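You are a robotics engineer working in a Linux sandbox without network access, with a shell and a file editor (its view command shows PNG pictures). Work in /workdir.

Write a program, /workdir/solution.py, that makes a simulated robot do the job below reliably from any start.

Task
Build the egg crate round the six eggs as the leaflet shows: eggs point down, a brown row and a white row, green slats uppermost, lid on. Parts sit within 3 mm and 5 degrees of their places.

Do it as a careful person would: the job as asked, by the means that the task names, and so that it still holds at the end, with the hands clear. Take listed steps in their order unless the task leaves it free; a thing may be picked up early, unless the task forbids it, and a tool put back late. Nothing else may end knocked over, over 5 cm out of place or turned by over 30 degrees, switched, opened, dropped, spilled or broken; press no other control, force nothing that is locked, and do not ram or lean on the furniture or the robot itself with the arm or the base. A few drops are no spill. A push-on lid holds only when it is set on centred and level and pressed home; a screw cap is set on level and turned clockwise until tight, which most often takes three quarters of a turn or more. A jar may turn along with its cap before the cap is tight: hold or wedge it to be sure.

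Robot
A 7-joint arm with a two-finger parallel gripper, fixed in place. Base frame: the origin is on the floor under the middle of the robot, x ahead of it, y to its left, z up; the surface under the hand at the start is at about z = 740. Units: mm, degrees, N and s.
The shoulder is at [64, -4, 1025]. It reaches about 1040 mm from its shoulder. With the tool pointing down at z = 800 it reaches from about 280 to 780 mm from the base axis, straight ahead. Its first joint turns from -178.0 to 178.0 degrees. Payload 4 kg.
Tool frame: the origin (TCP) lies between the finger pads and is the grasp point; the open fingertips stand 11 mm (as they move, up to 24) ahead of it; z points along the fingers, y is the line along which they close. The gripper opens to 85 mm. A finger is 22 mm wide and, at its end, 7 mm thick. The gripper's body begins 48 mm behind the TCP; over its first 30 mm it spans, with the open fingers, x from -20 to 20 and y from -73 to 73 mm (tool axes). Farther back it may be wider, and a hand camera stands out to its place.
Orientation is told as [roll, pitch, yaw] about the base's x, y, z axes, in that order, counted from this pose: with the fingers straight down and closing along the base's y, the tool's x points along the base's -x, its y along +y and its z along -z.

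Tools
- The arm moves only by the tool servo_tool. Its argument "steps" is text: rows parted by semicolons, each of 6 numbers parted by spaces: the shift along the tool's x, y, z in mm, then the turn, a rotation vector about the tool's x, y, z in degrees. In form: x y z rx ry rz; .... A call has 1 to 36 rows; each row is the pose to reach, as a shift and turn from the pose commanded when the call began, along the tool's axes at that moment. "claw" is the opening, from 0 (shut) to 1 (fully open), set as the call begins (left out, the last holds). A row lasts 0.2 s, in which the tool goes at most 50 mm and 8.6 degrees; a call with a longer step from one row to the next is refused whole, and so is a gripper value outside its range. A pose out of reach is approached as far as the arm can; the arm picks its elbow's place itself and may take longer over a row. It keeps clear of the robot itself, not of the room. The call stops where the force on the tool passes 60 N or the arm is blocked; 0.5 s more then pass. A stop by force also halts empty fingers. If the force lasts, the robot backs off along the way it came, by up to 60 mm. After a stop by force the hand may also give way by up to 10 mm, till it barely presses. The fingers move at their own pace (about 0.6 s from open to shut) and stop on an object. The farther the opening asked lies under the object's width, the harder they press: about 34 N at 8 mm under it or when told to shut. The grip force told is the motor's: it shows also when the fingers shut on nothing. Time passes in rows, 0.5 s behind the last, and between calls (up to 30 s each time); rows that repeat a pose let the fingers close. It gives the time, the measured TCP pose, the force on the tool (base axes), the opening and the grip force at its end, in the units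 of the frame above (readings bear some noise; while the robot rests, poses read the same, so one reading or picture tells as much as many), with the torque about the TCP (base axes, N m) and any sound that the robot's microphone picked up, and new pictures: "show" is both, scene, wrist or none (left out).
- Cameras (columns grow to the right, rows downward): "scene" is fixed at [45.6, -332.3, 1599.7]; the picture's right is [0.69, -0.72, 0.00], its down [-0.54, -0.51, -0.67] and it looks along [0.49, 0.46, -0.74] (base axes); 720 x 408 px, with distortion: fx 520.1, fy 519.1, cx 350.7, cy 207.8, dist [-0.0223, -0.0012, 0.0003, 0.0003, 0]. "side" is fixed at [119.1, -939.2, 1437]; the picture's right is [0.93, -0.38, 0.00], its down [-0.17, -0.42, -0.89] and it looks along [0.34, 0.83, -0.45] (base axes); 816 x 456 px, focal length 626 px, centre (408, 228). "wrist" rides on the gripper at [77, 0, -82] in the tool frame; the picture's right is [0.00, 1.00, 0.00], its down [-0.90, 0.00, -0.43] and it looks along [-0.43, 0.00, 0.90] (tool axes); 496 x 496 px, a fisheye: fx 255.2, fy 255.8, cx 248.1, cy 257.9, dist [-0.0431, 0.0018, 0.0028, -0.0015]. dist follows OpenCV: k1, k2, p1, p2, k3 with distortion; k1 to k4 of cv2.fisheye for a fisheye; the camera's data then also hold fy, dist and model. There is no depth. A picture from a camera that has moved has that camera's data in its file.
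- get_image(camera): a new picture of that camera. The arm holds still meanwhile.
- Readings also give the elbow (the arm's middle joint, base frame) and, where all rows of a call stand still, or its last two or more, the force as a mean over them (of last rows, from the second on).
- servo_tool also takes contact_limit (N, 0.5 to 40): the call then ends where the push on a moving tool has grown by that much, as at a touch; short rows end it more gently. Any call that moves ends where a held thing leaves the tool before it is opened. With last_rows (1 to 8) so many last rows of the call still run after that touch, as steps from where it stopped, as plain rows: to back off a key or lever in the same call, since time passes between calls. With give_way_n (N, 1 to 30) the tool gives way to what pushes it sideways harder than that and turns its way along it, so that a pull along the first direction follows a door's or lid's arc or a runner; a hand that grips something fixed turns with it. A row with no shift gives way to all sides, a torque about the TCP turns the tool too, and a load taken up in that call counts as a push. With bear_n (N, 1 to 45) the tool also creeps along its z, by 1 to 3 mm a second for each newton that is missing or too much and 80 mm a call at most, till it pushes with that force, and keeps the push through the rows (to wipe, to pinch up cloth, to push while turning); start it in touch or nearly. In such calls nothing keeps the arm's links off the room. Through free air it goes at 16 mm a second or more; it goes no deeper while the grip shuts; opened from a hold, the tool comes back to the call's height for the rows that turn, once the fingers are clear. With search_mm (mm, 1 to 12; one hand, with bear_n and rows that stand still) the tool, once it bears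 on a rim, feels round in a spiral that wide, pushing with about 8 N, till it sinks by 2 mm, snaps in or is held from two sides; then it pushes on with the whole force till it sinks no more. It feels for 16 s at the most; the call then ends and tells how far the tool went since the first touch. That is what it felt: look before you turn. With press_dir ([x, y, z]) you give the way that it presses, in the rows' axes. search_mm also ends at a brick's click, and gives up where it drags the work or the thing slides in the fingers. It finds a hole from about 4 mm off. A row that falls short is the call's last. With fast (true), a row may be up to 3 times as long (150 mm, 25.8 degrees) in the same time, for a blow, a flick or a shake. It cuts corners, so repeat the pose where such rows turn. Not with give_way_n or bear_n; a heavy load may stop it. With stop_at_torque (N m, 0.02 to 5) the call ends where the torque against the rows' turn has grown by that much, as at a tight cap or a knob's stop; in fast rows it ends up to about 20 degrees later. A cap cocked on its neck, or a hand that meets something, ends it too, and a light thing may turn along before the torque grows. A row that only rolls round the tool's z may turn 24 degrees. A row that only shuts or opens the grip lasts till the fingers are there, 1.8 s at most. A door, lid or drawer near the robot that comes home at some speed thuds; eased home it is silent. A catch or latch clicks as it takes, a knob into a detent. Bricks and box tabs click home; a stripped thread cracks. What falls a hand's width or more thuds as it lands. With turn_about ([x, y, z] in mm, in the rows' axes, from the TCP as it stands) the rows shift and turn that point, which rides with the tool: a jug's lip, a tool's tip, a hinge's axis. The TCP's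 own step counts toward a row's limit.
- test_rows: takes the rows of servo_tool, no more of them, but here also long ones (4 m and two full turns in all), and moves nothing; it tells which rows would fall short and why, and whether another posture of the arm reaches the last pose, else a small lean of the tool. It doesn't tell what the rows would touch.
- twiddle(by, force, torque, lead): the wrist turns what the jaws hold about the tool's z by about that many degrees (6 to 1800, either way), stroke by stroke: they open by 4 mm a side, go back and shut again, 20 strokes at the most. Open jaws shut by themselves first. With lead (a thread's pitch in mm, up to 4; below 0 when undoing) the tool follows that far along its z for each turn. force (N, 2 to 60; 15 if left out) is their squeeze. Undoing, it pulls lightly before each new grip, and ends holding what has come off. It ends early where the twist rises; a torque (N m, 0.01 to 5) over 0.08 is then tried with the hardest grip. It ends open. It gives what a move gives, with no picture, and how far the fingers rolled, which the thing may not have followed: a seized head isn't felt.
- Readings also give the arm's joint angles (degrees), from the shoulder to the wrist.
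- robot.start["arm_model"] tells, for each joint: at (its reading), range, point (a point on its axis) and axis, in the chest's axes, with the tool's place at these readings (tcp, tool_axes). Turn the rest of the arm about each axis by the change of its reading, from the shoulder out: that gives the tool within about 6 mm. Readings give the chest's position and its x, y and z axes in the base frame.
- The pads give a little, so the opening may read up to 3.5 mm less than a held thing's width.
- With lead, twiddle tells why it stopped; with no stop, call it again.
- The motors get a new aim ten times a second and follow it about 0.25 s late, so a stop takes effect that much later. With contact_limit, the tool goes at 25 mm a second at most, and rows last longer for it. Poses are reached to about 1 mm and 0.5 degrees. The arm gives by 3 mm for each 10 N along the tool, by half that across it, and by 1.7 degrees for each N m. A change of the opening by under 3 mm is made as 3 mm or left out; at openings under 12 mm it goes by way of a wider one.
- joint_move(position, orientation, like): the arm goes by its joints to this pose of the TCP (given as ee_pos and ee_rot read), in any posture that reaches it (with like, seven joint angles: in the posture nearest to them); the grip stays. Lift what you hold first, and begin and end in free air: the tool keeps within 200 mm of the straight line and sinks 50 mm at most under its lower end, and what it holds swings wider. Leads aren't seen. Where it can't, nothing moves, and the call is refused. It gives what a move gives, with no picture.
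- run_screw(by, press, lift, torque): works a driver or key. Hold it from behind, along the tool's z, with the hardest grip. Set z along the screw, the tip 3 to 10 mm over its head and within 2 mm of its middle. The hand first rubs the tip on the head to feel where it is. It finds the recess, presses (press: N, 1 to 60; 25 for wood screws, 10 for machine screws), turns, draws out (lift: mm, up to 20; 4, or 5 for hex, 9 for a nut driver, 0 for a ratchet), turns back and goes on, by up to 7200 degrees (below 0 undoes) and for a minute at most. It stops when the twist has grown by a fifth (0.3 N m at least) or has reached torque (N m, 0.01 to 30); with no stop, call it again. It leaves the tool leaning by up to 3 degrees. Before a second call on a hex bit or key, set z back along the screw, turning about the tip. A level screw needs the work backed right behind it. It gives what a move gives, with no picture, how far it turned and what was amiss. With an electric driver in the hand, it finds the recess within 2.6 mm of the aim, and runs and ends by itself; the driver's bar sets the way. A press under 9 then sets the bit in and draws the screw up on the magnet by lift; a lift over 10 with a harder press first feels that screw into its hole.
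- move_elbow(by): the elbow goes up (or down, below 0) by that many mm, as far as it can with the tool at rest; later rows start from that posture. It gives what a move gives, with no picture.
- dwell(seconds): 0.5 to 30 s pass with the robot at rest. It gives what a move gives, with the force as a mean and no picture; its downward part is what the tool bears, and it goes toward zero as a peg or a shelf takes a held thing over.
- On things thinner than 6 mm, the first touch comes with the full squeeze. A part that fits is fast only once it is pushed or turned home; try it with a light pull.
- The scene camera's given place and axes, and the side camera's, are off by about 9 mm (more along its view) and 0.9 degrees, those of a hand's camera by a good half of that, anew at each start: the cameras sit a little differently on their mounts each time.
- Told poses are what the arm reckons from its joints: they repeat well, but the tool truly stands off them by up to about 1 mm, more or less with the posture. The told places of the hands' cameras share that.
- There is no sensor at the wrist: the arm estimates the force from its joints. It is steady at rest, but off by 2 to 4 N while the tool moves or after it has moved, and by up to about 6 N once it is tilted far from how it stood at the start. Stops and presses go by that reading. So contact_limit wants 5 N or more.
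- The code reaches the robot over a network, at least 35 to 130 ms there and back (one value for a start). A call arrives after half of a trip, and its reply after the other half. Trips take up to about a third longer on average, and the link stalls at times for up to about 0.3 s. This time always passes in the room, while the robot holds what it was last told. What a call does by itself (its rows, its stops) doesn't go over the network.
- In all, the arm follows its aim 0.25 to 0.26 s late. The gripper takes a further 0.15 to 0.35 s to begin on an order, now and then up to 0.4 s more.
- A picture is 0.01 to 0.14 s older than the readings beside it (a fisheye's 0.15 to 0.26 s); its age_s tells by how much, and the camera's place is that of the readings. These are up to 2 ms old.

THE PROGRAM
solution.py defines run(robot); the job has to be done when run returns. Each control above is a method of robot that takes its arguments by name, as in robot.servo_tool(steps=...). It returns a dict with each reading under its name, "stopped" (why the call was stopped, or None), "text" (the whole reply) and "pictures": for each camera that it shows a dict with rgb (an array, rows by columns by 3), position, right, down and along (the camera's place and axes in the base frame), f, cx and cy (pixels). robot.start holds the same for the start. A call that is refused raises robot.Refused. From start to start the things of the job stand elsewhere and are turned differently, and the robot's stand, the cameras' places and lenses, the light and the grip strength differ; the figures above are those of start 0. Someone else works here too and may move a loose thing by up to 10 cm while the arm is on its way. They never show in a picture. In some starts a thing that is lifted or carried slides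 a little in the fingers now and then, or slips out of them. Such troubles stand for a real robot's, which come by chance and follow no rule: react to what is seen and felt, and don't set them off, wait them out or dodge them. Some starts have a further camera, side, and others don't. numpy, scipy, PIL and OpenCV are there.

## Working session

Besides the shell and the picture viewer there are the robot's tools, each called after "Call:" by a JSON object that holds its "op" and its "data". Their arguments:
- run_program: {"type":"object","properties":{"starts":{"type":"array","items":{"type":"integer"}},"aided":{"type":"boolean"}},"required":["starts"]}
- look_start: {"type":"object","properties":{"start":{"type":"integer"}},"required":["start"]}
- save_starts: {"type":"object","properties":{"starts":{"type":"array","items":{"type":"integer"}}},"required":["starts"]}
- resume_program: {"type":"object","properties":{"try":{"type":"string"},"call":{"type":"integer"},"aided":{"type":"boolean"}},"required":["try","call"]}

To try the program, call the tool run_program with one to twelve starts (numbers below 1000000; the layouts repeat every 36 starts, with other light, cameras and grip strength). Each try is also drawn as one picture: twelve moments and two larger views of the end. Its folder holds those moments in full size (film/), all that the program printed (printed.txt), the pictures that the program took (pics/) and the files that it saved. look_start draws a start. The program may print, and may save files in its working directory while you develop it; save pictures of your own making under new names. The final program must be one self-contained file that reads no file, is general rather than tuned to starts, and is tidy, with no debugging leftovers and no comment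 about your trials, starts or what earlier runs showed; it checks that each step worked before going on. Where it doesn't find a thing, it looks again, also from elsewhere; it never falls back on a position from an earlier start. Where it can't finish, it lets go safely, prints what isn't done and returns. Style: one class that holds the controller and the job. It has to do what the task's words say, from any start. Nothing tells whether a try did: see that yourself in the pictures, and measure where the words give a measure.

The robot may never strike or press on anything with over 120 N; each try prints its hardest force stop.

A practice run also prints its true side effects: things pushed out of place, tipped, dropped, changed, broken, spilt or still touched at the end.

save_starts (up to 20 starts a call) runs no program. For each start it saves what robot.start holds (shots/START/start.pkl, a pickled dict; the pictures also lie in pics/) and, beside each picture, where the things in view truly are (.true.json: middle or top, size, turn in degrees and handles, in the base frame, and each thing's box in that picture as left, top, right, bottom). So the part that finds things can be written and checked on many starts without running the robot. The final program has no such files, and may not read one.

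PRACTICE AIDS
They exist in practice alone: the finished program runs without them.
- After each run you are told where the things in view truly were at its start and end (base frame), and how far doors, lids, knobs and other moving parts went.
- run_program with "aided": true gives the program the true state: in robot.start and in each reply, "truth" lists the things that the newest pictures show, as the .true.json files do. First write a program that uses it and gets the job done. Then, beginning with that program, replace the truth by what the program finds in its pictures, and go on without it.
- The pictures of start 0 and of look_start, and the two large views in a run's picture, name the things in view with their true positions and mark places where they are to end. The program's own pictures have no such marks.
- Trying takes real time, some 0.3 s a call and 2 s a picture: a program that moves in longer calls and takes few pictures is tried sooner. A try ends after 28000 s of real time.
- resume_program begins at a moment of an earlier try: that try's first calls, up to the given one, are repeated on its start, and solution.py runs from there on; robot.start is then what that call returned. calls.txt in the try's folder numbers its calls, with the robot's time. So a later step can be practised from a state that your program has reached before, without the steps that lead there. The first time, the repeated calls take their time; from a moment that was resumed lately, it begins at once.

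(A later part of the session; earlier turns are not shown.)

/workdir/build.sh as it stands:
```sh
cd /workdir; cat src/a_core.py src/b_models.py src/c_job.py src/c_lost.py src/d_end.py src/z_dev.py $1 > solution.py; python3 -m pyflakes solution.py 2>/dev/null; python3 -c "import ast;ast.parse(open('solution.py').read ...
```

```bash
cd /workdir; cat src/c_lost.py src/d_end.py src/z_dev.py
```

```text
    # ------------------------------------------------------------ finding what has fallen

    def views_round(self, spot):
        """Three pictures of a spot. The hand stays over the table and in front of the leaflet."""
        over = shift(min(spot[0], 740), np.clip(spot[1], -170, 740), self.table)
        yaw = bearing(over)
        leans = sorted(range(0, 60, 5), key=lambda lean: abs(lean - 20 - (spot[0] - over[0, 3]) / 10))
        views = []
        for offset in (-95, -110, 250), (-5, 0, 250), (-95, 110, 250):
            poses = [self.viewpoint(carry(over @ turn(z=yaw), offset), 0, yaw - 180, lean) for lean in leans]
            self.travel(within_reach(min(poses, key=lambda pose: norm((within_reach(pose) - pose)[:3, 3]))))
            views.append(self.look())
        return views

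    def mask_known(self, thing, views):
        """Masks in the views the leaflet, the table's near edge and all edges that belong to other things."""
        others = self.others(thing)
        for view in views:
            camera = inv(view.tool @ self.mount)
            spots = table_points(view, inv(camera), self.table, 4)
            covered = hidden(spots.reshape(-1, 3), inv(camera)[:3, 3], [(LEAFLET, self.leaflet.pose)])
            free = ~covered.reshape(spots.shape[:2]) & (carry(inv(self.leaflet.pose), spots)[..., 1] > -TABLE_DEPTH)
            view.mask = cv2.resize(cv2.erode(free.astype(np.uint8), None), view.mask.shape[::-1])
            solids = [(model, camera @ pose) for model, pose in others]
            tracks = [edge_tracks(view, egg_outline(inv(pose)[:3, 3]) if model is EGG else model, pose,
                                  [solid for solid in solids if solid[1] is not pose], 1) for model, pose in solids]
            for pixel in np.concatenate([track.pixels for track in tracks]):
                cv2.circle(view.mask, np.rint(pixel).astype(int).tolist(), 2, 0, -1)
        return views

    def guesses(self, thing, views, spot, span):
        """Poses round a spot, likeliest first, at which the views show something like the thing."""
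        shots = [(view, view.tool @ self.mount, [(view.hand, view.tool)]) for view in views]
        if thing.model is EGG:
            line = np.linspace(-span, span, 101)
            points = np.array([(spot[0] + x, spot[1] + y, self.table + z) for x in line for y in line for z in (22, 38, 56)])
            likeness = egg_likeness(shots, points, thing.colour)
            for other in self.eggs:
                likeness[(other is not thing) & (norm(points - carry(self.where(other), [0, 0, EGG_WAIST])) < 36)] = 0
            dbg('  blob', points[likeness.argmax()], likeness.max())
            return [shift(*point) @ shift(z=-EGG_MIDDLE) for point in apart(points[np.argsort(-likeness)], 45, 4)]
        signed, near = GREEN if GREEN in thing.model.tone else LIGHT, span < 200
        sweeps = [(signed, (0,), 2), (signed, (50, -50, 90), 3), (FAINT, (0, 90), 3)]
        ranked = []
        for tone, rolls, cell in [(FAINT, (0, 8, -8), 3)] if thing is self.lid else sweeps if near else sweeps[1:]:
            attitudes = [shift(z=z) @ turn(y=pitch) @ turn(x=roll) @ shift(z=-thing.pivot) for z, pitch, roll
                         in product(range(2, 100 if near else 40, 6), (0, 7, -7, 15, -15, 23, -23) if near else (0,), rolls)]
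            attitudes = [pose for pose in attitudes if carry(pose, thing.model.points)[:, 2].min() > -4]
            models = [tipped(thing.model, pose, tone) for pose in attitudes]
            found = search(shots, models, shift(*spot[:2], self.table), span, 90, cell)
            dbg('  sweep', sorted([round(float(f.score), 2) for f in found])[::-1][:20:3])
            ranked.append([found[i].pose @ attitudes[i] for i in np.argsort([-f.score for f in found])[:6]])
        return list(chain(*zip(*ranked)))

    def fit_fallen(self, thing, views, guesses):
        """The best fit, free in all directions, from these guesses, each also turned over."""
        def best(poses, count, spreads=WIDE, looseness=FALLEN_EGG if thing.model is EGG else FALLEN):
            fits = [self.measure(thing, views, looseness, pose, spreads, tone) for pose in poses for tone in tones]
            return sorted(fits, key=lambda found: -found.share * found.count / (found.count + 100))[:count]

        tones = (SHELL,) if thing.model is EGG else (ANY, FAINT)
        if thing.model is EGG:
            turns = [turn(z=yaw) @ turn(y=tilt) for tilt in (45, 100) for yaw in range(0, 360, 60)] + [turn(), turn(y=180)]
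        else:
            turns = [shift(z=edge) @ turn(x=roll) @ shift(z=-edge)
                     for edge, roll in [(0, 0), *product((-14, 0, 14), (25, -25) if thing is not self.lid else ())]]
        fits = best(guesses, 3)
        fits = best([turned(thing, found.pose, rotation) for found in fits for rotation in turns], 4)
        for count in (2, 1):
            fits = best([found.pose for found in fits], count, NARROW)
        found = fits[0]
        if thing.model is EGG or thing is self.lid:
            return found
        slid = best([found.pose @ shift(x) for x in range(-42, 43, 3)], 2, (1.5,), FIXED)
        found = best([other.pose for other in slid + [found]], 1, NARROW)[0]
        middle = carry(found.pose, [0, 0, thing.pivot])
        if abs(found.pose[2, 1]) > 0.96 and abs(found.pose[2, 0]) < 0.05 and middle[2] < self.table + 7:
            flat = self.level(shift(*middle) @ turn(z=heading(found.pose)), thing.width / 2) @ turn(x=90)
            found = best([flat @ shift(z=-thing.pivot)], 1, NARROW, FLAT)[0]
        ways_up = [found.pose, turned(thing, found.pose, turn(x=180))]
        dbg('  ways up', [(round(float(f.share), 3), f.pose[:3, 2]) for f in best(ways_up, 2, (1,), FIXED)])
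        return best(ways_up if thing.notched else [max(ways_up, key=lambda pose: pose[2, 2])], 1, (1,), FIXED)[0]

    def search_round(self, thing, spot, likely):
        """Looks for a thing round a spot and at some likely poses. Returns its pose, or None."""
        views = self.mask_known(thing, self.views_round(spot))
        dbg_drop(self, thing, views)
        found = self.fit_fallen(thing, views, likely)
        for pose in [pose for pose in likely if tilt(pose) < 2]:
            upright = self.measure(thing, views, LEANING if thing.model is EGG else IN_SLOT, pose, tone=FAINT)
            if upright.count > 40 and upright.share > max(0.65, found.share - 0.06):
                dbg_found(self, thing, upright, views)
                return upright.pose
        if found.share < 0.65 or not any(matches(thing, found.pose, pose) for pose in likely):
            found = self.fit_fallen(thing, views, [found.pose] + self.guesses(thing, views, spot, 110))
        if found.share > 0.35 and norm(found.pose[:2, 3] - spot[:2]) > 80:
            found = self.fit_fallen(thing, self.mask_known(thing, self.views_round(found.pose[:3, 3])), [found.pose])
        dbg_found(self, thing, found, views)
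        return found.pose if found.share > 0.48 and found.count > 40 else None

    def search_everywhere(self, thing):
        for x in (476, 580, 390):
            guesses = self.guesses(thing, self.mask_known(thing, self.overview(x)), (620, 280), 560)
            for spot in apart(np.array(guesses)[:, :3, 3], 100, 3):
                pose = self.search_round(thing, spot, [min(guesses, key=lambda guess: norm(guess[:3, 3] - spot))])
                if pose is not None:
                    return pose
        raise RuntimeError('it is not to be seen')

    def refind(self, thing):
        """Finds a thing that may have fallen. It no longer counts as fallen if it stands as it should somewhere."""
        last = self.where(thing)
        stands = [(parent, pose) for parent, pose in ((self.frame, thing.place), thing.home) if parent]
        pose = self.search_round(thing, last[:3, 3], [last] + [parent.pose @ pose for parent, pose in stands])
        pose = self.search_everywhere(thing) if pose is None else pose
        thing.parent, thing.pose = None, pose
        for parent, place in stands:
            if matches(thing, pose, parent.pose @ place):
                thing.parent, thing.fallen = parent, False
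                thing.pose = inv(parent.pose) @ pose if thing.model is EGG else place
        if thing.fallen and thing.model is not EGG and matches(thing, pose, self.level(pose)):
            thing.pose = self.level(pose) @ turn(z=180 * (heading(pose) > 0))
            thing.fallen = thing is not self.lid and not self.easy_to_take(thing, thing.pose)
        dbg('FOUND at', thing.parent and thing.parent.name, thing.fallen)

    # ------------------------------------------------------------ setting right what has fallen

    def in_the_way(self, tool, opening, solids):
        """Whether the open hand would meet the table or a solid on its way to this pose."""
        hand = hand_model(round(opening))
        near = tool @ shift(z=-APPROACH)
        poses = [tool, tool @ shift(z=-APPROACH / 2)] + [shift(z=z) @ near for z in (0, 20, 45)]
        solids = [solid for solid in solids if norm(solid[1][:2, 3] - tool[:2, 3]) < 380]
        return (carry(tool, corners(hand))[:, 2].min() < self.table - 1.5
                or any(meet(hand, model, inv(pose) @ place) for pose in poses for model, place in solids))

    def easy_to_take(self, part, pose):
        pick = pose @ grip_pose(part.along, part.top - 11, 15, part.width)
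        return strain(pick) < 1.05 and not self.in_the_way(pick, 18, self.others(part))

    def rests(self, thing):
        """Where a thing can be set down: poses upright, on end and lying. Eggs go to their nests."""
        yaws = [turn(z=yaw) for yaw in range(0, 360, 30)]
        if thing.model is EGG:
            upright = [self.tray.pose @ thing.home[1] @ yaw for yaw in yaws]
            return upright, [], [turned(thing, pose, turn(y=tilt)) for pose in upright for tilt in (90, -90)]
        taken = np.concatenate([carry(pose, model.points) for model, pose in self.others(thing)])
        spots = [shift(x, y, self.table) for x in (360, 400, 440) for y in range(-100, 560, 80)]
        room = [norm((taken - spot[:3, 3])[:, :2]).min() for spot in spots]
        spots = [spot for spot, r in zip(spots, room) if r > min(130, max(room) - 10)][-8:]
        upright = [spot @ yaw for spot in spots for yaw in yaws]

        def tipped_over(height, *rotations):
            return [shift(z=height) @ pose @ r @ shift(z=-thing.pivot) for pose in upright for r in rotations]

        def handy(pose):
            across = pose @ turn(z=180 * (heading(pose) > 0))
            return abs(heading(across) + 90) < 35 and strain(across @ grip_pose(0, 15, 15, 6)) < 0.93

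        return (list(filter(handy, upright)),
                tipped_over(thing.model.high[:, 0].max(), turn(y=90), turn(y=-90)), tipped_over(9, turn(x=90), turn(x=-90)))

    def ways(self, thing, pose, goals):
        """Grips and goals, easiest first, for bringing a thing from a pose to one of the goals."""
        others = self.others(thing)
        grips = egg_grips(pose) if thing.model is EGG else part_grips(thing)
        grips = [(strain(pose @ grip.tool), grip) for grip in grips]
        ways = [(max(first, strain(goal @ grip.tool)), grip, goal) for first, grip in grips if first < 1 for goal in goals]
        for _, grip, goal in sorted((way for way in ways if way[0] < 1), key=lambda way: way[0] + way[1].drawback):
            if grip.free is None:
                grip.free = (all(norm(step_between(tool, pose @ grip.tool)) > 12 for tool in self.failed)
                             and not self.in_the_way(pose @ grip.tool, grip.opening, others + [(thing.model, pose)]))
            if grip.free and not self.in_the_way(goal @ grip.tool, grip.opening, others):
                yield grip, goal

    def plan(self, thing):
        """The next grip and goal on the way to standing a thing upright.

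        A part that lies flat can be gripped by its edges only. It is stood on end,
        where its faces are free; that needs a grip that is known to be square.
        """
        pose = thing.pose
        upright, on_end, lying = self.rests(thing)
        square = abs(pose[2, 1]) > 0.9999

        @lru_cache(None)
        def leads_on(goal):
            return next(self.ways(thing, np.array(goal), upright), None)

        ways = chain(self.ways(thing, pose, upright),
                     (way for way in self.ways(thing, pose, lying if thing.model is EGG else on_end)
                      if (square or not way[0].by_edges) and leads_on(tuple(map(tuple, way[1])))),
                     self.ways(thing, pose, lying))
        return next(ways, None)

    def plan_nudge(self, part):
        """A pose for a fingertip on a part, and the shortest way to slide it to where it can be gripped.

        A part that leans is taken to come flat under the finger.
        """
        others = self.others(part)
        waist = part.model.points[abs(part.model.points[:, 0]) < 20]
        top = shift(*carry(part.pose, [0, 0, part.pivot])[:2], carry(part.pose, waist)[:, 2].max())
        flat = turned(part, part.pose, turn(x=wrap(90 - np.degrees(np.arctan2(*part.pose[2, 1:3])), 180)))
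        flat = shift(z=top[2, 3] - carry(flat, waist)[:, 2].max()) @ flat
        touches = [top @ turn(z=heading(flat) + yaw) @ grip_pose(-11 * (lean > 0), 11 * np.sin(np.radians(lean)), lean, 0)
                   for lean in range(0, 61, 15) for yaw in (0, 180, 90, 270)]
        touches = [touch for touch in touches if strain(touch) < 1 and not self.in_the_way(touch, 0, others)]
        upright, _, lying = self.rests(part)
        for distance, angle in product((10, 20, 35, 60, 100), (90, 270, 45, 135, 225, 315, 0, 180)):
            way = turn(z=heading(flat) + angle)[:3, 0] * distance
            path = [shift(*way * s) for s in np.linspace(1, 0, distance // 10, endpoint=False)]
            if any(meet(part.model, model, inv(shift(z=4) @ step @ flat) @ place) for step in path for model, place in others):
                continue
            touch = next((t for t in touches if strain(path[0] @ t) < 1 and not self.in_the_way(path[0] @ t, 0, others)), None)
            if touch is not None and next(self.ways(part, path[0] @ flat, upright + lying), None):
                return touch, way * (1 + 4 / distance)
        raise RuntimeError('it cannot be gripped where it lies')

    def put_down(self, goal, opening):
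        """Stands the held thing at the goal, eases off, lets it come to rest between the fingers and backs away."""
        put = goal @ inv(self.held.pose)
        self.swoop(shift(z=15) @ put)
        self.creep(shift(z=-3 if self.held.model is EGG else -9) @ put, row=1.5, contact_limit=10)
        dbg('set down', step_between(put, self.tool()), self.reply['ft_force'])
        self.move(shift(z=(self.tool() - put)[2, 3]) @ put)
        dbg('eased', step_between(put, self.tool()), self.reply['ft_force'])
        self.held.fallen = True
        self.release(self.held_width + 3.5)
        self.send([self.aim] * 4)
        self.grip(opening)
        self.move(within_reach(self.aim @ shift(z=-APPROACH)), pace=15)

    def nudge(self, thing):
        touch, way = self.plan_nudge(thing)
        dbg('NUDGE', way, 'tilt', np.degrees(np.arccos(-touch[2, 2])))
        self.swoop(shift(z=APPROACH) @ touch, claw=0)
        self.creep(shift(z=-4) @ touch, contact_limit=12)
        dbg('  pressed', step_between(touch, self.tool()), self.reply['ft_force'])
        self.creep(shift(*way) @ self.aim, row=5)
        dbg('  dragged', step_between(self.aim, self.tool()), self.reply['ft_force'])
        thing.pose = shift(*way) @ thing.pose
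        self.withdraw()

    def regrip(self, thing, grip, goal):
        dbg_plan(self, thing, grip, goal)
        self.failed.append(thing.pose @ grip.tool)
        self.swoop(thing.pose @ grip.tool @ shift(z=-APPROACH), claw=grip.opening / FULL_OPENING)
        found = self.measure(thing, [self.look()], AS_FOUND, tone=FAINT)
        if found.share < 0.3 and found.count > 15:
            raise RuntimeError('it is not where it lay')
        thing.pose = found.pose
        self.move(thing.pose @ grip.tool @ shift(z=-APPROACH / 2))
        self.seize(thing, thing.pose @ grip.tool, grip.width, 3)
        self.put_down(goal, grip.opening)
        self.failed.pop()

    def set_right(self, thing):
        """Grips a fallen part or egg anew until it stands upright, on the table or in its nest."""
        for _ in range(7):
            if thing.model is EGG:
                thing.pose = tilted_about_y(thing.pose)
            way = self.plan(thing)
            self.unwind()
            if way:
                self.regrip(thing, *way)
            elif thing.model is EGG:
                raise RuntimeError('it cannot be gripped where it lies')
            else:
                self.nudge(thing)
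            if thing.model is EGG or abs(thing.pose[2, 0]) < 0.9:
                self.unwind()
                self.grip(0)
                if not way:
                    self.locate(thing.home[0])
                self.refind(thing)
            if not thing.fallen:
                return
        raise RuntimeError('it does not stay upright')

    # ------------------------------------------------------------ the whole job

    def recover(self, thing):
        """After a step that went wrong: frees the hand, finds what the step needs and stands it upright."""
        if self.held:
            self.put_back()
        self.unwind()
        self.grip(0)
        if thing is not self.lid or self.frame.pose is None:
            self.locate(self.frame)
        source = thing.home[0] or thing
        if not source.fallen:
            self.locate(source)
        if thing.fallen:
            self.refind(thing)
        if thing.fallen and thing is not self.lid:
            self.set_right(thing)

    @staticmethod
    def insist(action, tries):
        for _ in range(tries - 1):
            try:
                return action()
            except RuntimeError as trouble:
                dbg('TROUBLE again', trouble)
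                print(f'Trying again, since {trouble}.')
        return action()

    def attempt(self, step, thing):
        """Brings a thing to its place, trying again when something goes wrong."""
        dbg('=====', thing.name, self.reply['time_s'])
        for _ in range(8):
            try:
                if thing.parent is not self.frame:
                    self.draw_frame_near()
                return step(thing)
            except RuntimeError as trouble:
                dbg('TROUBLE', thing.name, trouble, self.reply['time_s'], self.reply['ee_pos']); dbg_after(self, thing)
                print(f'The {thing.name}: {trouble}.')
                self.insist(lambda: self.recover(thing), 5)
        raise RuntimeError(f'the {thing.name} could not be set in')

    def build(self):
        self.insist(self.survey, 3)
        for step, things in (self.set_part, self.dividers), (self.set_egg, 2 * self.eggs), (self.set_part, self.slats):
            for thing in things:
                self.attempt(step, thing)
        # A slight lean grows by itself, so the lid waits until a look at all eggs finds them still upright.
        for _ in range(6):
            if not any([self.attempt(self.set_egg, egg) for egg in self.eggs]):
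                break
            self.reply = self.robot.dwell(seconds=30)
        self.attempt(self.set_lid, self.lid)

    def give_up(self, reason):
        """Puts down what is held, takes the hand away and tells what is not done."""
        missing = [t.name for t in self.dividers + self.eggs + self.slats + [self.lid] if not t.done]
        print(f'Stopped: {reason}. Not set in: {", ".join(missing)}.')
        dbg('FAILED', reason)
        try:
            if self.held:
                self.withdraw()
                self.put_back()
            self.withdraw(120)
        except RuntimeError as trouble:
            print(f'The hand could not be cleared: {trouble}.')


def run(robot):
    job = EggCrate(robot)
    try:
        job.build()
        print('The crate is built and its lid is on.')
    except RuntimeError as trouble:
        job.give_up(trouble)


import pickle as _pk, os as _os
np.set_printoptions(suppress=True, linewidth=200, precision=2)
_log = open('dbg.txt', 'w'); _n = [0, 0, 0]
def dbg(*a, level=1):
    print(*[round(float(x), 2) if isinstance(x, (float, np.floating)) else x for x in a], file=_log, flush=True)
def dbg_call(job):
    _n[2] += 1
    r = job.reply
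    if r['stopped']: dbg('STOPPED', r['stopped'], r['ee_pos'], r['ft_force'], r['grip_width'], 't', r['time_s'])
    for l in r['text'].split('\n'):
        if 'sound' in l or 'hear' in l or 'microphone' in l: dbg('SOUND', l, 't', r['time_s'])
def dbg_view(job, view, reply):
    _n[0] += 1; view.n = _n[0]; view.rgb = reply['pictures']['wrist']['rgb']
    tr = view.truth = reply.get('truth')
    if tr and job.held is not None:
        m = job.held.model; c = carry(job.where(job.held, view.tool), [0, 0, m.high[:, 2].max() / 2])
        t = min(tr, key=lambda t: norm(np.array(t.get('centre', [0, 0, 0])) - c))
        dbg('  TRUTH', t['name'], 'off', (np.array(t['centre']) - c) @ job.where(job.held, view.tool)[:3, :3], 'tilt', t.get('tilt'), 'w', job.reply['grip_width'], 't', job.reply['time_s'])
def dbg_fit(job, thing, shots, pose, r):
    if not _log: return
    dbg('  fit', _n[1] + 1, 'view', shots[0][0].n, thing.name, r.numbers, 'share %.2f/%d' % (r.share, r.count))
    if len(shots) > 1: return
    for view, model, camera, solids in shots:
        _n[1] += 1
        v = Record(**{k: x for k, x in vars(view).items() if k not in ('image', 'rgb', 'mask')})
        if not _os.path.exists('view%04d.png' % view.n): cv2.imwrite('view%04d.png' % view.n, view.rgb[..., ::-1])
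        _pk.dump((thing.name, v, model, camera @ pose, [(Record(low=m.low, high=m.high), p) for m, p in solids], job.mount), open('fit%04d.pkl' % _n[1], 'wb'))
def dbg_truth(job, view):
    out = []
    for t in view.truth or []:
        c = carry(inv(job.frame.pose), t['centre'])
        if abs(c[0]) < 100 and abs(c[1]) < 72 and 'frame' not in t['name']: out.append('%s %.1f %.1f %.1f t%s' % (t['name'], *c, t.get('tilt')))
    if out: dbg('   IN', '; '.join(out))
def dbg_state(job, name, **more):
    _pk.dump(({k: v for k, v in vars(job).items() if k not in ('robot', 'views', 'reply')}, more), open(name, 'wb'))
def dbg_after(job, thing):
    for cam in ('scene',):
        r = job.robot.get_image(camera=cam)
        for t in r.get('truth') or []:
            if t['name'].split()[-1] == thing.name.split()[-1]: dbg('   after', t['name'], t['centre'], t.get('yaw'), t.get('tilt'))
_drops = []
def dbg_drop(job, thing, views):
    _drops.append(0)
    vs = [Record(**{k: x for k, x in vars(v).items() if k != 'image'}) for v in views]
    dbg_state(job, 'drop%d.pkl' % len(_drops), views=vs, index=[i for i, t in enumerate(job.things) if t is thing][0], truth=[t for v in views for t in v.truth or []])
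def dbg_found(job, thing, found, views):
    c = carry(found.pose, [0, 0, 28.2 if thing.model is EGG else 16 if thing is job.lid else thing.pivot])
    tr = [t for v in views for t in v.truth or [] if thing.name.split()[-1] in t['name'] and 'frame' not in t['name']]
    t = min(tr, key=lambda t: norm(c - t['centre'])) if tr else dict(centre=c * 0, tilt=None)
    dbg('FOUND', thing.name, 'drop%d' % len(_drops), '%.2f/%d' % (found.share, found.count), c.round(), 'tilt %.0f pitch %.0f' % (np.degrees(np.arccos(np.clip(found.pose[2, 2], -1, 1))), np.degrees(np.arcsin(np.clip(found.pose[2, 0], -1, 1)))), '| err', (c - t['centre']).round(1), 'tilt', t['tilt'], 't', job.reply['time_s'])
def dbg_plan(job, thing, grip, goal):
    a, b = thing.pose @ grip.tool, goal @ grip.tool
    d = lambda p: '(yaw %.0f tilt %.0f cam %.1f strain %.2f)' % (tool_yaw(p), np.degrees(np.arccos(-p[2, 2])), p[2, 0], strain(p))
    dbg('PLAN', 'edges' if grip.by_edges else 'faces', 'w %.0f/%.0f' % (grip.width, grip.opening), d(a), '->', d(b), goal[:3, 3].round(), 'up', goal[2, :3].round(1), 't', job.reply['time_s'])
```

```bash
cd /workdir; sh build.sh; cat st.sh; cat e24.py; cat e31.py; ls runs | tail -5; df -h /workdir | tail -1; du -sh runs
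```

```text
for d in runs/$1_start*; do echo "## ${d#runs/}"; grep -E "${3:-TROUBLE|SOUND|FAILED|SLIDE|LATE|MOVED|CAUGHT|FOUND [^a]|DROP|PLAN|NUDGE|Error}" $d/dbg.txt | sed 's/; the commanded pose is now the measured one//' | grep -v 'TROUBLE.*dropped' | cut -c1-${2:-130} | uniq -w 40; done
import glob,re,sys,numpy as np
for d in sorted(sum([glob.glob('runs/%s_start*'%a) for a in sys.argv[1:]],[])):
    if d.endswith('028_start82'): continue
    L=open(d+'/dbg.txt').read().split('\n'); seq={}; who=[]
    for i,l in enumerate(L):
        if l.startswith('   IN') and 'egg' in l:
            who.append(L[i-1].split()[1][0]+L[i-1].split()[2][0])
            for m in re.finditer(r'(\w+) egg (\S+) (\S+) (\S+) t(\S+?)(;|$)',l):
                k=(round(float(m[2])/56),round(float(m[3])/28)); seq.setdefault(k,{})[len(who)]=m[5]
    print(d[5:],''.join(w[0] if w[1]=='e' else '-' for w in who))
    for k,s in sorted(seq.items(),key=lambda kv:min(kv[1])): print('     %2d %2d '%k,''.join((lambda t:' ' if t is None else '.' if t=='0' else t if len(t)==1 else '#')(s.get(i)) for i in range(1,len(who)+1)))
import glob,re,sys,numpy as np
for d in sorted(glob.glob('runs/%s_start*'%sys.argv[1])):
    print(d); L=open(d+'/dbg.txt').read().split('\n'); out=''
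    for i,l in enumerate(L):
        if l.startswith(('ROUND','TROUBLE')): out+='\n'+l
        if l.startswith('PERTURB') or (l.startswith('=====') and 'egg' in l): out+='\n  '+l[:12]+': '
        m=re.match(r'LEFT \w+ egg \[(.*)\] \|(.*)\|',l)
        if m: out+=' %s{%s}'%(m[2],''.join('#' if len(t)>1 else t for t in re.findall(r'egg \S+ \S+ \S+ t(\d+)',L[i+1])))
        m=re.match(r'  on top \[(.*?)\] \[(.*)\]',l)
        if m: out+=' <z%.1f F%.0f'%(float(m[1].split()[2]),float(m[2].split(',')[2]))
        m=re.match(r'  rolled \[(.*?)\] \[(.*?)\]',l)
        if m: out+=' %.1f/%.1f>'%tuple(np.linalg.norm(np.array(m[k].split(),float)[:2]) for k in (2,1))
    print(out)
029_start88
029_start89
029_start90
030_start73
030_start85
/dev/vda        252G   12G   70G  15% /
11G	runs
```

Call:
{"op": "run_program", "data": {"starts": [72,73,75,84], "aided": true}}

```text
start 72: the program ran to its end; ended at 815 s after 435 calls; force stops 0; side effects: none; picture: runs/031_start72/film.png
truly, at the start (base frame, mm): egg crate frame middle [651.0, 237.0, 786.0], turned -87.0 degrees; long slat middle [541.0, 463.0, 763.0], turned -88.0 degrees; short slat middle [548.0, 37.0, 763.0], turned -86.0 degrees; long slat middle [585.0, 464.0, 763.0], turned -88.0 degrees; short slat middle [592.0, 41.0, 763.0], turned -86.0 degrees; long slat middle [629.0, 465.0, 763.0], turned -88.0 degrees; short slat middle [636.0, 44.0, 763.0], turned -86.0 degrees; long slat middle [673.0, 466.0, 763.0], turned -88.0 degrees; short slat middle [680.0, 47.0, 763.0], turned -86.0 degrees; long divider middle [717.0, 467.0, 762.0], turned -88.0 degrees; cross divider middle [724.0, 50.0, 762.0], turned -86.0 degrees; cross divider middle [768.0, 53.0, 762.0], turned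 -86.0 degrees; brown egg middle [502.0, -155.0, 776.0], turned -61.0 degrees; brown egg middle [568.0, -117.0, 776.0], turned -61.0 degrees; brown egg middle [635.0, -80.0, 776.0], turned -61.0 degrees; white egg middle [540.0, -221.0, 776.0], turned -61.0 degrees
truly, at the end (base frame, mm): egg crate frame middle [652.0, 240.0, 786.0], turned -87.0 degrees; long slat middle [712.0, 242.0, 773.0], turned -87.0 degrees; short slat middle [648.0, 328.0, 773.0], turned -177.0 degrees; long slat middle [593.0, 237.0, 773.0], turned -87.0 degrees; short slat middle [657.0, 152.0, 773.0], turned -177.0 degrees; long slat middle [712.0, 242.0, 803.0], turned -87.0 degrees; short slat middle [648.0, 328.0, 803.0], turned -177.0 degrees; long slat middle [593.0, 237.0, 803.0], turned -87.0 degrees; short slat middle [657.0, 152.0, 803.0], turned -177.0 degrees; long divider middle [653.0, 239.0, 760.0], turned -87.0 degrees; cross divider middle [651.0, 267.0, 760.0], turned -177.0 degrees; cross divider middle [654.0, 211.0, 760.0], turned -177.0 degrees; brown egg middle [621.0, 294.0, 775.0], turned 108.0 degrees; brown egg middle [624.0, 238.0, 775.0], turned -102.0 degrees; brown egg middle [627.0, 182.0, 775.0], turned 168.0 degrees; white egg middle [677.0, 297.0, 775.0], turned 18.0 degrees
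The crate is built and its lid is on.

start 73: the program ran to its end; ended at 918 s after 445 calls; force stops 0; side effects: none; picture: runs/031_start73/film.png
truly, at the start (base frame, mm): egg crate frame middle [610.0, 238.0, 786.0], turned -96.0 degrees; long slat middle [575.0, 456.0, 763.0], turned -83.0 degrees; short slat middle [505.0, 52.0, 763.0], turned -98.0 degrees; long slat middle [618.0, 461.0, 763.0], turned -83.0 degrees; short slat middle [549.0, 46.0, 763.0], turned -98.0 degrees; long slat middle [662.0, 466.0, 763.0], turned -83.0 degrees; short slat middle [592.0, 40.0, 763.0], turned -98.0 degrees; long slat middle [706.0, 472.0, 763.0], turned -83.0 degrees; short slat middle [636.0, 35.0, 763.0], turned -98.0 degrees; long divider middle [749.0, 477.0, 762.0], turned -83.0 degrees; cross divider middle [679.0, 29.0, 762.0], turned -98.0 degrees; cross divider middle [723.0, 23.0, 762.0], turned -98.0 degrees; brown egg middle [611.0, -119.0, 776.0], turned -85.0 degrees; brown egg middle [687.0, -113.0, 776.0], turned -85.0 degrees; brown egg middle [762.0, -107.0, 776.0], turned -85.0 degrees; white egg middle [617.0, -195.0, 776.0], turned -85.0 degrees
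truly, at the end (base frame, mm): egg crate frame middle [615.0, 244.0, 786.0], turned -96.0 degrees; long slat middle [675.0, 237.0, 773.0], turned -96.0 degrees; short slat middle [624.0, 331.0, 773.0], turned 174.0 degrees; long slat middle [555.0, 250.0, 773.0], turned -96.0 degrees; short slat middle [605.0, 156.0, 773.0], turned 174.0 degrees; long slat middle [675.0, 238.0, 803.0], turned -96.0 degrees; short slat middle [624.0, 332.0, 803.0], turned 174.0 degrees; long slat middle [555.0, 250.0, 803.0], turned -96.0 degrees; short slat middle [605.0, 157.0, 803.0], turned 173.0 degrees; long divider middle [615.0, 244.0, 760.0], turned -96.0 degrees; cross divider middle [618.0, 272.0, 760.0], turned 174.0 degrees; cross divider middle [612.0, 216.0, 760.0], turned 173.0 degrees; brown egg middle [587.0, 247.0, 775.0], turned -111.0 degrees; brown egg middle [581.0, 192.0, 775.0], turned 129.0 degrees; brown egg middle [593.0, 303.0, 775.0], turned 39.0 degrees; white egg middle [649.0, 297.0, 775.0], turned -21.0 degrees
The lid: the arm fell short.
The crate is built and its lid is on.

start 75: the program ran to its end; ended at 830 s after 431 calls; force stops 0; side effects: none; picture: runs/031_start75/film.png
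truly, at the start (base frame, mm): egg crate frame middle [655.0, 249.0, 786.0], turned -115.0 degrees; long slat middle [478.0, 475.0, 763.0], turned -89.0 degrees; short slat middle [508.0, 43.0, 763.0], turned -92.0 degrees; long slat middle [522.0, 476.0, 763.0], turned -89.0 degrees; short slat middle [552.0, 41.0, 763.0], turned -92.0 degrees; long slat middle [566.0, 477.0, 763.0], turned -89.0 degrees; short slat middle [596.0, 39.0, 763.0], turned -92.0 degrees; long slat middle [610.0, 478.0, 763.0], turned -89.0 degrees; short slat middle [640.0, 38.0, 763.0], turned -92.0 degrees; long divider middle [654.0, 479.0, 762.0], turned -89.0 degrees; cross divider middle [684.0, 36.0, 762.0], turned -92.0 degrees; cross divider middle [728.0, 34.0, 762.0], turned -92.0 degrees; brown egg middle [642.0, -107.0, 776.0], turned -81.0 degrees; brown egg middle [717.0, -95.0, 776.0], turned -81.0 degrees; brown egg middle [792.0, -83.0, 776.0], turned -81.0 degrees; white egg middle [654.0, -182.0, 776.0], turned -81.0 degrees
truly, at the end (base frame, mm): egg crate frame middle [657.0, 246.0, 786.0], turned -115.0 degrees; long slat middle [712.0, 221.0, 773.0], turned -115.0 degrees; short slat middle [694.0, 326.0, 773.0], turned 155.0 degrees; long slat middle [603.0, 270.0, 773.0], turned -115.0 degrees; short slat middle [620.0, 165.0, 773.0], turned 155.0 degrees; long slat middle [712.0, 221.0, 803.0], turned -115.0 degrees; short slat middle [694.0, 326.0, 803.0], turned 155.0 degrees; long slat middle [603.0, 270.0, 803.0], turned -115.0 degrees; short slat middle [620.0, 166.0, 803.0], turned 155.0 degrees; long divider middle [658.0, 246.0, 760.0], turned -115.0 degrees; cross divider middle [669.0, 271.0, 760.0], turned 155.0 degrees; cross divider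 middle [646.0, 220.0, 760.0], turned 155.0 degrees; brown egg middle [609.0, 206.0, 775.0], turned 140.0 degrees; brown egg middle [655.0, 308.0, 775.0], turned 50.0 degrees; brown egg middle [632.0, 257.0, 775.0], turned -70.0 degrees; white egg middle [706.0, 285.0, 775.0], turned -40.0 degrees
The crate is built and its lid is on.

start 84: the program ran to its end; ended at 965 s after 503 calls; force stops 0; side effects: none; picture: runs/031_start84/film.png
truly, at the start (base frame, mm): egg crate frame middle [631.0, 231.0, 786.0], turned -83.0 degrees; long slat middle [594.0, 451.0, 763.0], turned -85.0 degrees; short slat middle [494.0, 9.0, 763.0], turned -85.0 degrees; long slat middle [637.0, 455.0, 763.0], turned -85.0 degrees; short slat middle [538.0, 13.0, 763.0], turned -85.0 degrees; long slat middle [681.0, 459.0, 763.0], turned -85.0 degrees; short slat middle [582.0, 17.0, 763.0], turned -85.0 degrees; long slat middle [725.0, 464.0, 763.0], turned -85.0 degrees; short slat middle [625.0, 20.0, 763.0], turned -85.0 degrees; long divider middle [769.0, 468.0, 762.0], turned -85.0 degrees; cross divider middle [669.0, 24.0, 762.0], turned -85.0 degrees; cross divider middle [713.0, 28.0, 762.0], turned -85.0 degrees; brown egg middle [545.0, -115.0, 776.0], turned -92.0 degrees; brown egg middle [621.0, -118.0, 776.0], turned -92.0 degrees; brown egg middle [697.0, -120.0, 776.0], turned -92.0 degrees; white egg middle [542.0, -191.0, 776.0], turned -92.0 degrees
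truly, at the end (base frame, mm): egg crate frame middle [634.0, 236.0, 786.0], turned -83.0 degrees; long slat middle [693.0, 242.0, 773.0], turned -83.0 degrees; short slat middle [623.0, 323.0, 773.0], turned -173.0 degrees; long slat middle [574.0, 228.0, 773.0], turned -83.0 degrees; short slat middle [644.0, 148.0, 773.0], turned -173.0 degrees; long slat middle [693.0, 243.0, 803.0], turned -84.0 degrees; short slat middle [623.0, 323.0, 803.0], turned -173.0 degrees; long slat middle [575.0, 228.0, 803.0], turned -83.0 degrees; short slat middle [644.0, 149.0, 803.0], turned -173.0 degrees; long divider middle [634.0, 236.0, 760.0], turned -83.0 degrees; cross divider middle [630.0, 263.0, 760.0], turned -173.0 degrees; cross divider middle [637.0, 208.0, 760.0], turned -173.0 degrees; brown egg middle [606.0, 233.0, 775.0], turned -98.0 degrees; brown egg middle [599.0, 288.0, 775.0], turned 52.0 degrees; brown egg middle [612.0, 177.0, 775.0], turned 142.0 degrees; white egg middle [655.0, 295.0, 775.0], turned -8.0 degrees
The long divider: it has slipped out of the fingers.
The crate is built and its lid is on.
```

```bash
cd /workdir; sh st.sh 031; python3 e24.py 031; python3 e31.py 031 | cut -c1-250
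```

```text
## 031_start72
## 031_start73
LATE short time_s: 859.6 | ee_pos: [669.2, 321.1, 888.7] | ee_rot: [-0.2, 6.4, 68.4] | ft_force: [1.0, 0.1, 1.1] | torque: [0.07, 
TROUBLE lid the arm fell short 859.6 [669.2, 321.1, 888.7]
## 031_start75
SLIDE lid (np.float64(-190.0), 0) [563.11 706.43 736.96] 159.72 20.0
MOVED lid 12.37 [368.83 709.49 737.15] 790.8
## 031_start84
SLIDE long rack [-37.83  -3.56]
TROUBLE long divider it has slipped out of the fingers 118.1 [727.6, 452.4, 831.6]
FOUND long divider drop1 0.78/559 [731. 463. 761.] tilt 2 pitch -0 | err [-0.9  0.8 -1.1] tilt 0 t 138.1
SLIDE lid (np.float64(-230.0), 10) [726.37 706.96 738.07] 172.12 35.0
MOVED lid 13.25 [500.98 712.97 737.83] 923.7
031_start72 bbbbbbwwwwwwbbbwwww--------bbbwww-
     -1 -1  3.................................
      0 -1    34..............................
      1 -1       .............................
     -1  1        1...........................
031_start73 bbbwwwbbbwww--------bbbbbbwwwbbbwww-
     -1 -1  .............22245444...............
      0 -1   .1111111111142.....................
      1 -1    ..111111113566788888884...........
     -1  1     .................................
031_start75 bbbbbbbwwwbbbbwww--------bbbwww-
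     -1 -1  2331............................
      0 -1      4111111111111...............
      1 -1        ..........................
     -1  1         .........................
031_start84 bbbbbbbwwwbbbwwww--------bbbwwwwwwwbbbwww-
     -1 -1  4.........................................
      0 -1    734.....................................
      1 -1        ....................................
     -1  1         11111111113431.....................
runs/031_start72

  ===== brown :  3.0{3} <z-0.5 F4 1.9/2.0> 0.2{0}
  ===== brown :  2.5{03} <z-0.1 F3 1.3/1.6> 3.8{04} <z0.2 F5 0.8/2.5> 0.4{00}
  ===== brown :  0.4{000}
  ===== white :  0.1{0001}
  ===== white :  3.0{0000} <z-0.3 F3 1.3/2.0> 1.1{0000}
  ===== white :  2.2{0000} <z-0.0 F3 1.4/1.4> 2.2{0000} <z0.2 F4 0.4/1.4> 0.6{0000}
  ===== brown :  0.2{0000}
  ===== brown :  0.6{0000}
  ===== brown :  0.4{0000}
  ===== white :  0.6{0000}
  ===== white :  3.9{0000} <z0.4 F3 2.2/2.5> 1.0{0000}
  ===== white :  0.4{0000}
  ===== brown :  0.5{0000}
  ===== brown :  0.7{0000}
  ===== brown :  0.5{0000}
  ===== white :  0.3{0000}
  ===== white :  0.6{0000}
  ===== white :  1.1{0000}
runs/031_start73

  ===== brown :  0.1{0}
  ===== brown :  0.8{00}
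  ===== brown :  0.0{100}
  ===== white :  0.6{1000}
  ===== white :  0.7{1100}
  ===== white :  0.3{1100}
  ===== brown :  0.5{1100}
  ===== brown :  1.3{1100}
  ===== brown :  0.5{1100}
  ===== white :  0.4{1100}
  ===== white :  0.5{1100}
  ===== white :  0.6{1100}
  ===== brown :  4.1{0840} <z-0.3 F5 1.7/2.6> 0.3{0800}
  ===== brown :  0.6{0800}
  ===== brown :  8.1{0800} <z-0.3 F5 4.8/5.2> 4.8{0400} <z-0.1 F4 3.3/3.1> 0.7{0000}
  ===== white :  0.8{0000}
  ===== white :  0.8{0000}
  ===== white :  0.2{0000}
  ===== brown :  0.1{0000}
  ===== brown :  0.2{0000}
  ===== brown :  0.5{0000}
  ===== white :  0.7{0000}
  ===== white :  0.6{0000}
  ===== white :  0.2{0000}
TROUBLE lid the arm fell short 859.6 [669.2, 321.1, 888.7]
runs/031_start75

  ===== brown :  2.1{2} <z-0.7 F2 0.3/1.3> 3.3{3} <z-0.4 F2 1.3/2.1> 3.4{3} <z0.2 F3 1.6/2.2> 0.6{1}
  ===== brown :  4.4{04} <z-0.4 F6 2.3/2.8> 1.1{01}
  ===== brown :  0.5{001}
  ===== white :  0.9{0010}
  ===== white :  1.2{0010}
  ===== white :  1.0{0010}
  ===== brown :  0.5{0010}
  ===== brown :  1.8{0010} <z-0.3 F1 0.4/1.2> 0.2{0010}
  ===== brown :  0.8{0010}
  ===== white :  0.1{0010}
  ===== white :  1.3{0010}
  ===== white :  0.9{0010}
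  ===== brown :  1.1{0000}
  ===== brown :  1.1{0000}
  ===== brown :  0.9{0000}
  ===== white :  0.6{0000}
  ===== white :  0.8{0000}
  ===== white :  0.7{0000}
runs/031_start84

TROUBLE long divider it has slipped out of the fingers 118.1 [727.6, 452.4, 831.6]
  ===== brown :  3.5{4} <z1.3 F4 2.3/2.3> 0.1{0}
  ===== brown :  5.8{70} <z0.1 F5 2.7/3.8> 3.2{30} <z0.2 F4 1.6/2.1> 3.9{40} <z0.5 F3 1.6/2.5> 0.5{00}
  ===== brown :  0.2{000}
  ===== white :  0.5{0001}
  ===== white :  1.0{0001}
  ===== white :  1.6{0001}
  ===== brown :  0.6{0001}
  ===== brown :  0.5{0001}
  ===== brown :  0.4{0001}
  ===== white :  0.8{0001}
  ===== white :  0.8{0001}
  ===== white :  2.3{0001} <z0.2 F3 1.0/1.5> 0.9{0001}
  ===== brown :  0.5{0000}
  ===== brown :  0.4{0000}
  ===== brown :  0.3{0000}
  ===== white :  0.8{0000}
  ===== white :  7.5{0000} <z0.6 F5 5.8/4.8> 2.8{0000} <z0.2 F1 1.0/1.8> 2.5{0000} <z0.6 F3 1.8/1.6> 2.7{0000} <z0.3 F4 2.4/1.8> 0.4{0000}
  ===== white :  0.4{0000}
  ===== brown :  0.7{0000}
  ===== brown :  0.7{0000}
  ===== brown :  0.7{0000}
  ===== white :  0.6{0000}
  ===== white :  1.3{0000}
  ===== white :  0.8{0000}
```

```bash
cd /workdir; grep -n -B14 -A25 "LATE short" runs/031_start73/dbg.txt | cut -c1-700
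```

```text
631-===== white egg 851.9
632-move [701.78 292.65 864.42] 38 err [ 0.36 -0.16  0.22  0.03  0.14  0.09] st 721 t 853.8
633-  fit 201 view 122 frame [ 0.2  -0.17 -0.04  0.01  0.   -0.01] share 0.69/249
634-  fit 202 view 122 white egg [-0.    0.   -0.09  0.61  0.03  0.  ] share 0.99/60
635-LEFT white egg [-0.    0.   -0.09  0.09 -0.57  0.  ] |0.6| 0.99 60
636-   IN long slat 0.7 59.6 34.1 t0; short slat -87.0 -0.7 34.1 t0; long slat 1.3 -60.1 34.1 t0; short slat 89.0 0.3 34.1 t0; long slat -0.3 59.5 64.1 t0; short slat -88.0 -0.8 64.1 t0; long slat 1.3 -60.1 64.1 t0; short slat 88.0 0.2 64.1 t0; long divider 0.4 0.2 21.1 t0; cross divider -27.7 0.0 21.1 t0; cross divider 28.6 0.4 21.1 t0; brown egg 0.6 -27.9 36.1 t0; brown egg 56.0 -27.6 36.1 t0; brown egg -55.7 -28.3 36.1 t0; white egg -56.1 28.0 36.1 t0
637-===== white egg 853.8
638-move [695.16 236.77 864.39] 38 err [ 0.03  0.06 -0.31  0.02  0.12 -0.02] st 694 t 855.9
639-  fit 203 view 123 frame [-0.02  0.32 -0.12  0.02  0.   -0.02] share 0.75/257
640-  fit 204 view 123 white egg [ 0.   -0.   -0.15  0.24 -0.09  0.  ] share 0.94/60
641-LEFT white egg [ 0.   -0.   -0.15  0.05 -0.21  0.  ] |0.2| 0.94 60
642-   IN long slat 0.7 59.3 34.2 t0; short slat -87.0 -1.0 34.2 t0; long slat 1.3 -60.4 34.2 t0; short slat 89.0 0.0 34.2 t0; long slat -0.3 59.2 64.2 t0; short slat -88.0 -1.2 64.2 t0; long slat 1.3 -60.4 64.2 t0; short slat 88.0 -0.1 64.2 t0; long divider 0.5 -0.1 21.2 t0; cross divider -27.7 -0.3 21.2 t0; cross divider 28.6 0.1 21.2 t0; brown egg 0.7 -28.2 36.2 t0; brown egg 56.0 -27.9 36.2 t0; brown egg -55.6 -28.7 36.2 t0; white egg -56.1 27.7 36.2 t0
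643-===== lid 855.9
644-GRIP lid 35 0 0
645:LATE short time_s: 859.6 | ee_pos: [669.2, 321.1, 888.7] | ee_rot: [-0.2, 6.4, 68.4] | ft_force: [1.0, 0.1, 1.1] | torque: [0.07, 0.03, -0.08] | grip_width: 49.5 | grasp_force: 0.0 | joint angles: [30.1, 75.2, 26.2, 2.3, -21.5, 107.6, -139.5] | elbow: [416.1, 198.8, 1130.0] | out of reach, approached as far as the arm can: row 12 (row 12: joint 4 at its end (1 is at the shoulder); short by 17.0 mm and 6.0 degrees) | joints allow a turn about the tool's z of: [30.0, -310.0] | chest position: [0.0, 0.0, 1024.8] | chest axes: [[1.0, 0.0, 0.0], [0.0, 1.0, 0.0], [0.0, 0.0, 1.0]]
646-TROUBLE lid the arm fell short 859.6 [669.2, 321.1, 888.7]
647-move [648.88 309.57 933.66] 68 err [ 0.51 -0.1  -0.39  0.   -0.1   0.  ] st 724 t 861.8
648-move [648.86 309.45 959.39] 68 err [ 0.2   0.09 -0.31 -0.1  -0.08 -0.19] st 708 t 863.0
649-unwound [8.4, 15.8, -3.4, 92.0, 3.3, 62.4, -12.9]
650-move [524.61 616.29 941.33] -127 err [-0.44 -0.31 -0.55 -0.06  0.16  0.06] st 697 t 875.9
651-  fit 205 view 124 lid [-0.06  0.06 -0.31  0.01  0.    0.  ] share 0.98/254
652-GRIP lid 35 0 0
653-move [564.45 687.01 823.7 ] -162 err [-0.86 -0.38 -0.85  0.27 -0.02 -0.05] st 718 t 879.3
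654-  fit 206 view 125 lid [0.41 0.51 0.09 0.   0.   0.02] share 0.95/151
655-move [564.18 686.38 801.8 ] -162 err [-1.52 -0.25 -0.21 -0.04 -0.11 -0.27] st 716 t 880.7
656-gripped lid 16.0 34.4 [ 0.17 -0.45 -0.9   0.19 -0.3   0.02]
657-move [564.15 686.32 823.78] -162 err [-0.37 -0.15 -0.4   0.2  -0.4  -0.08] st 717 t 887.2
658-  TRUTH short slat off [ 67.81 355.42   0.67] tilt 0 w 16.0 t 887.2
659-  fit 207 view 126 lid [ 0.13  0.2   0.33  0.04 -0.04 -0.17] share 0.83/154
660-move [598.56 101.4  899.77] -96 err [-0.19  0.14  0.31  0.1   0.14 -0.02] st 540 t 893.1
661-  TRUTH short slat off [-41.57  -0.25 -76.22] tilt 0 w 16.0 t 893.1
662-  fit 208 view 127 frame [-0.32  0.87  0.09  0.    0.01  0.17] share 0.81/126
663-  fit 209 view 127 lid [-0.04  0.05  0.13 -0.03 -0.    0.  ] share 0.94/154
664-move [614.2  230.76 886.72] -96 err [ 0.34 -0.15  0.26 -0.06  0.12  0.1 ] st 550 t 895.3
665-  TRUTH egg crate frame off [  1.7   -0.92 -80.48] tilt 0 w 16.0 t 895.3
666-  fit 210 view 128 lid [ 0.    0.01  0.02 -0.01  0.    0.  ] share 0.95/154
667-move [614.19 230.77 869.63] -96 err [-0.27 -0.35 -0.15 -0.01  0.2   0.17] st 547 t 896.5
668-work 11.0 at [ 0.16 -0.83  0.06 -0.09  0.16 -0.14] F [0.1, 1.1, 0.3] [-0.22, -0.08, 0.05]
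669-work 7.1 at [-0.07 -0.55 -0.3  -0.09  0.16 -0.14] F [0.6, 0.7, -0.1] [-0.15, 0.07, 0.15]
670-work 6.5 at [-0.1  -0.35  0.16 -0.09  0.16 -0.14] F [0.7, 0.7, -0.1] [-0.15, 0.08, 0.17]
```

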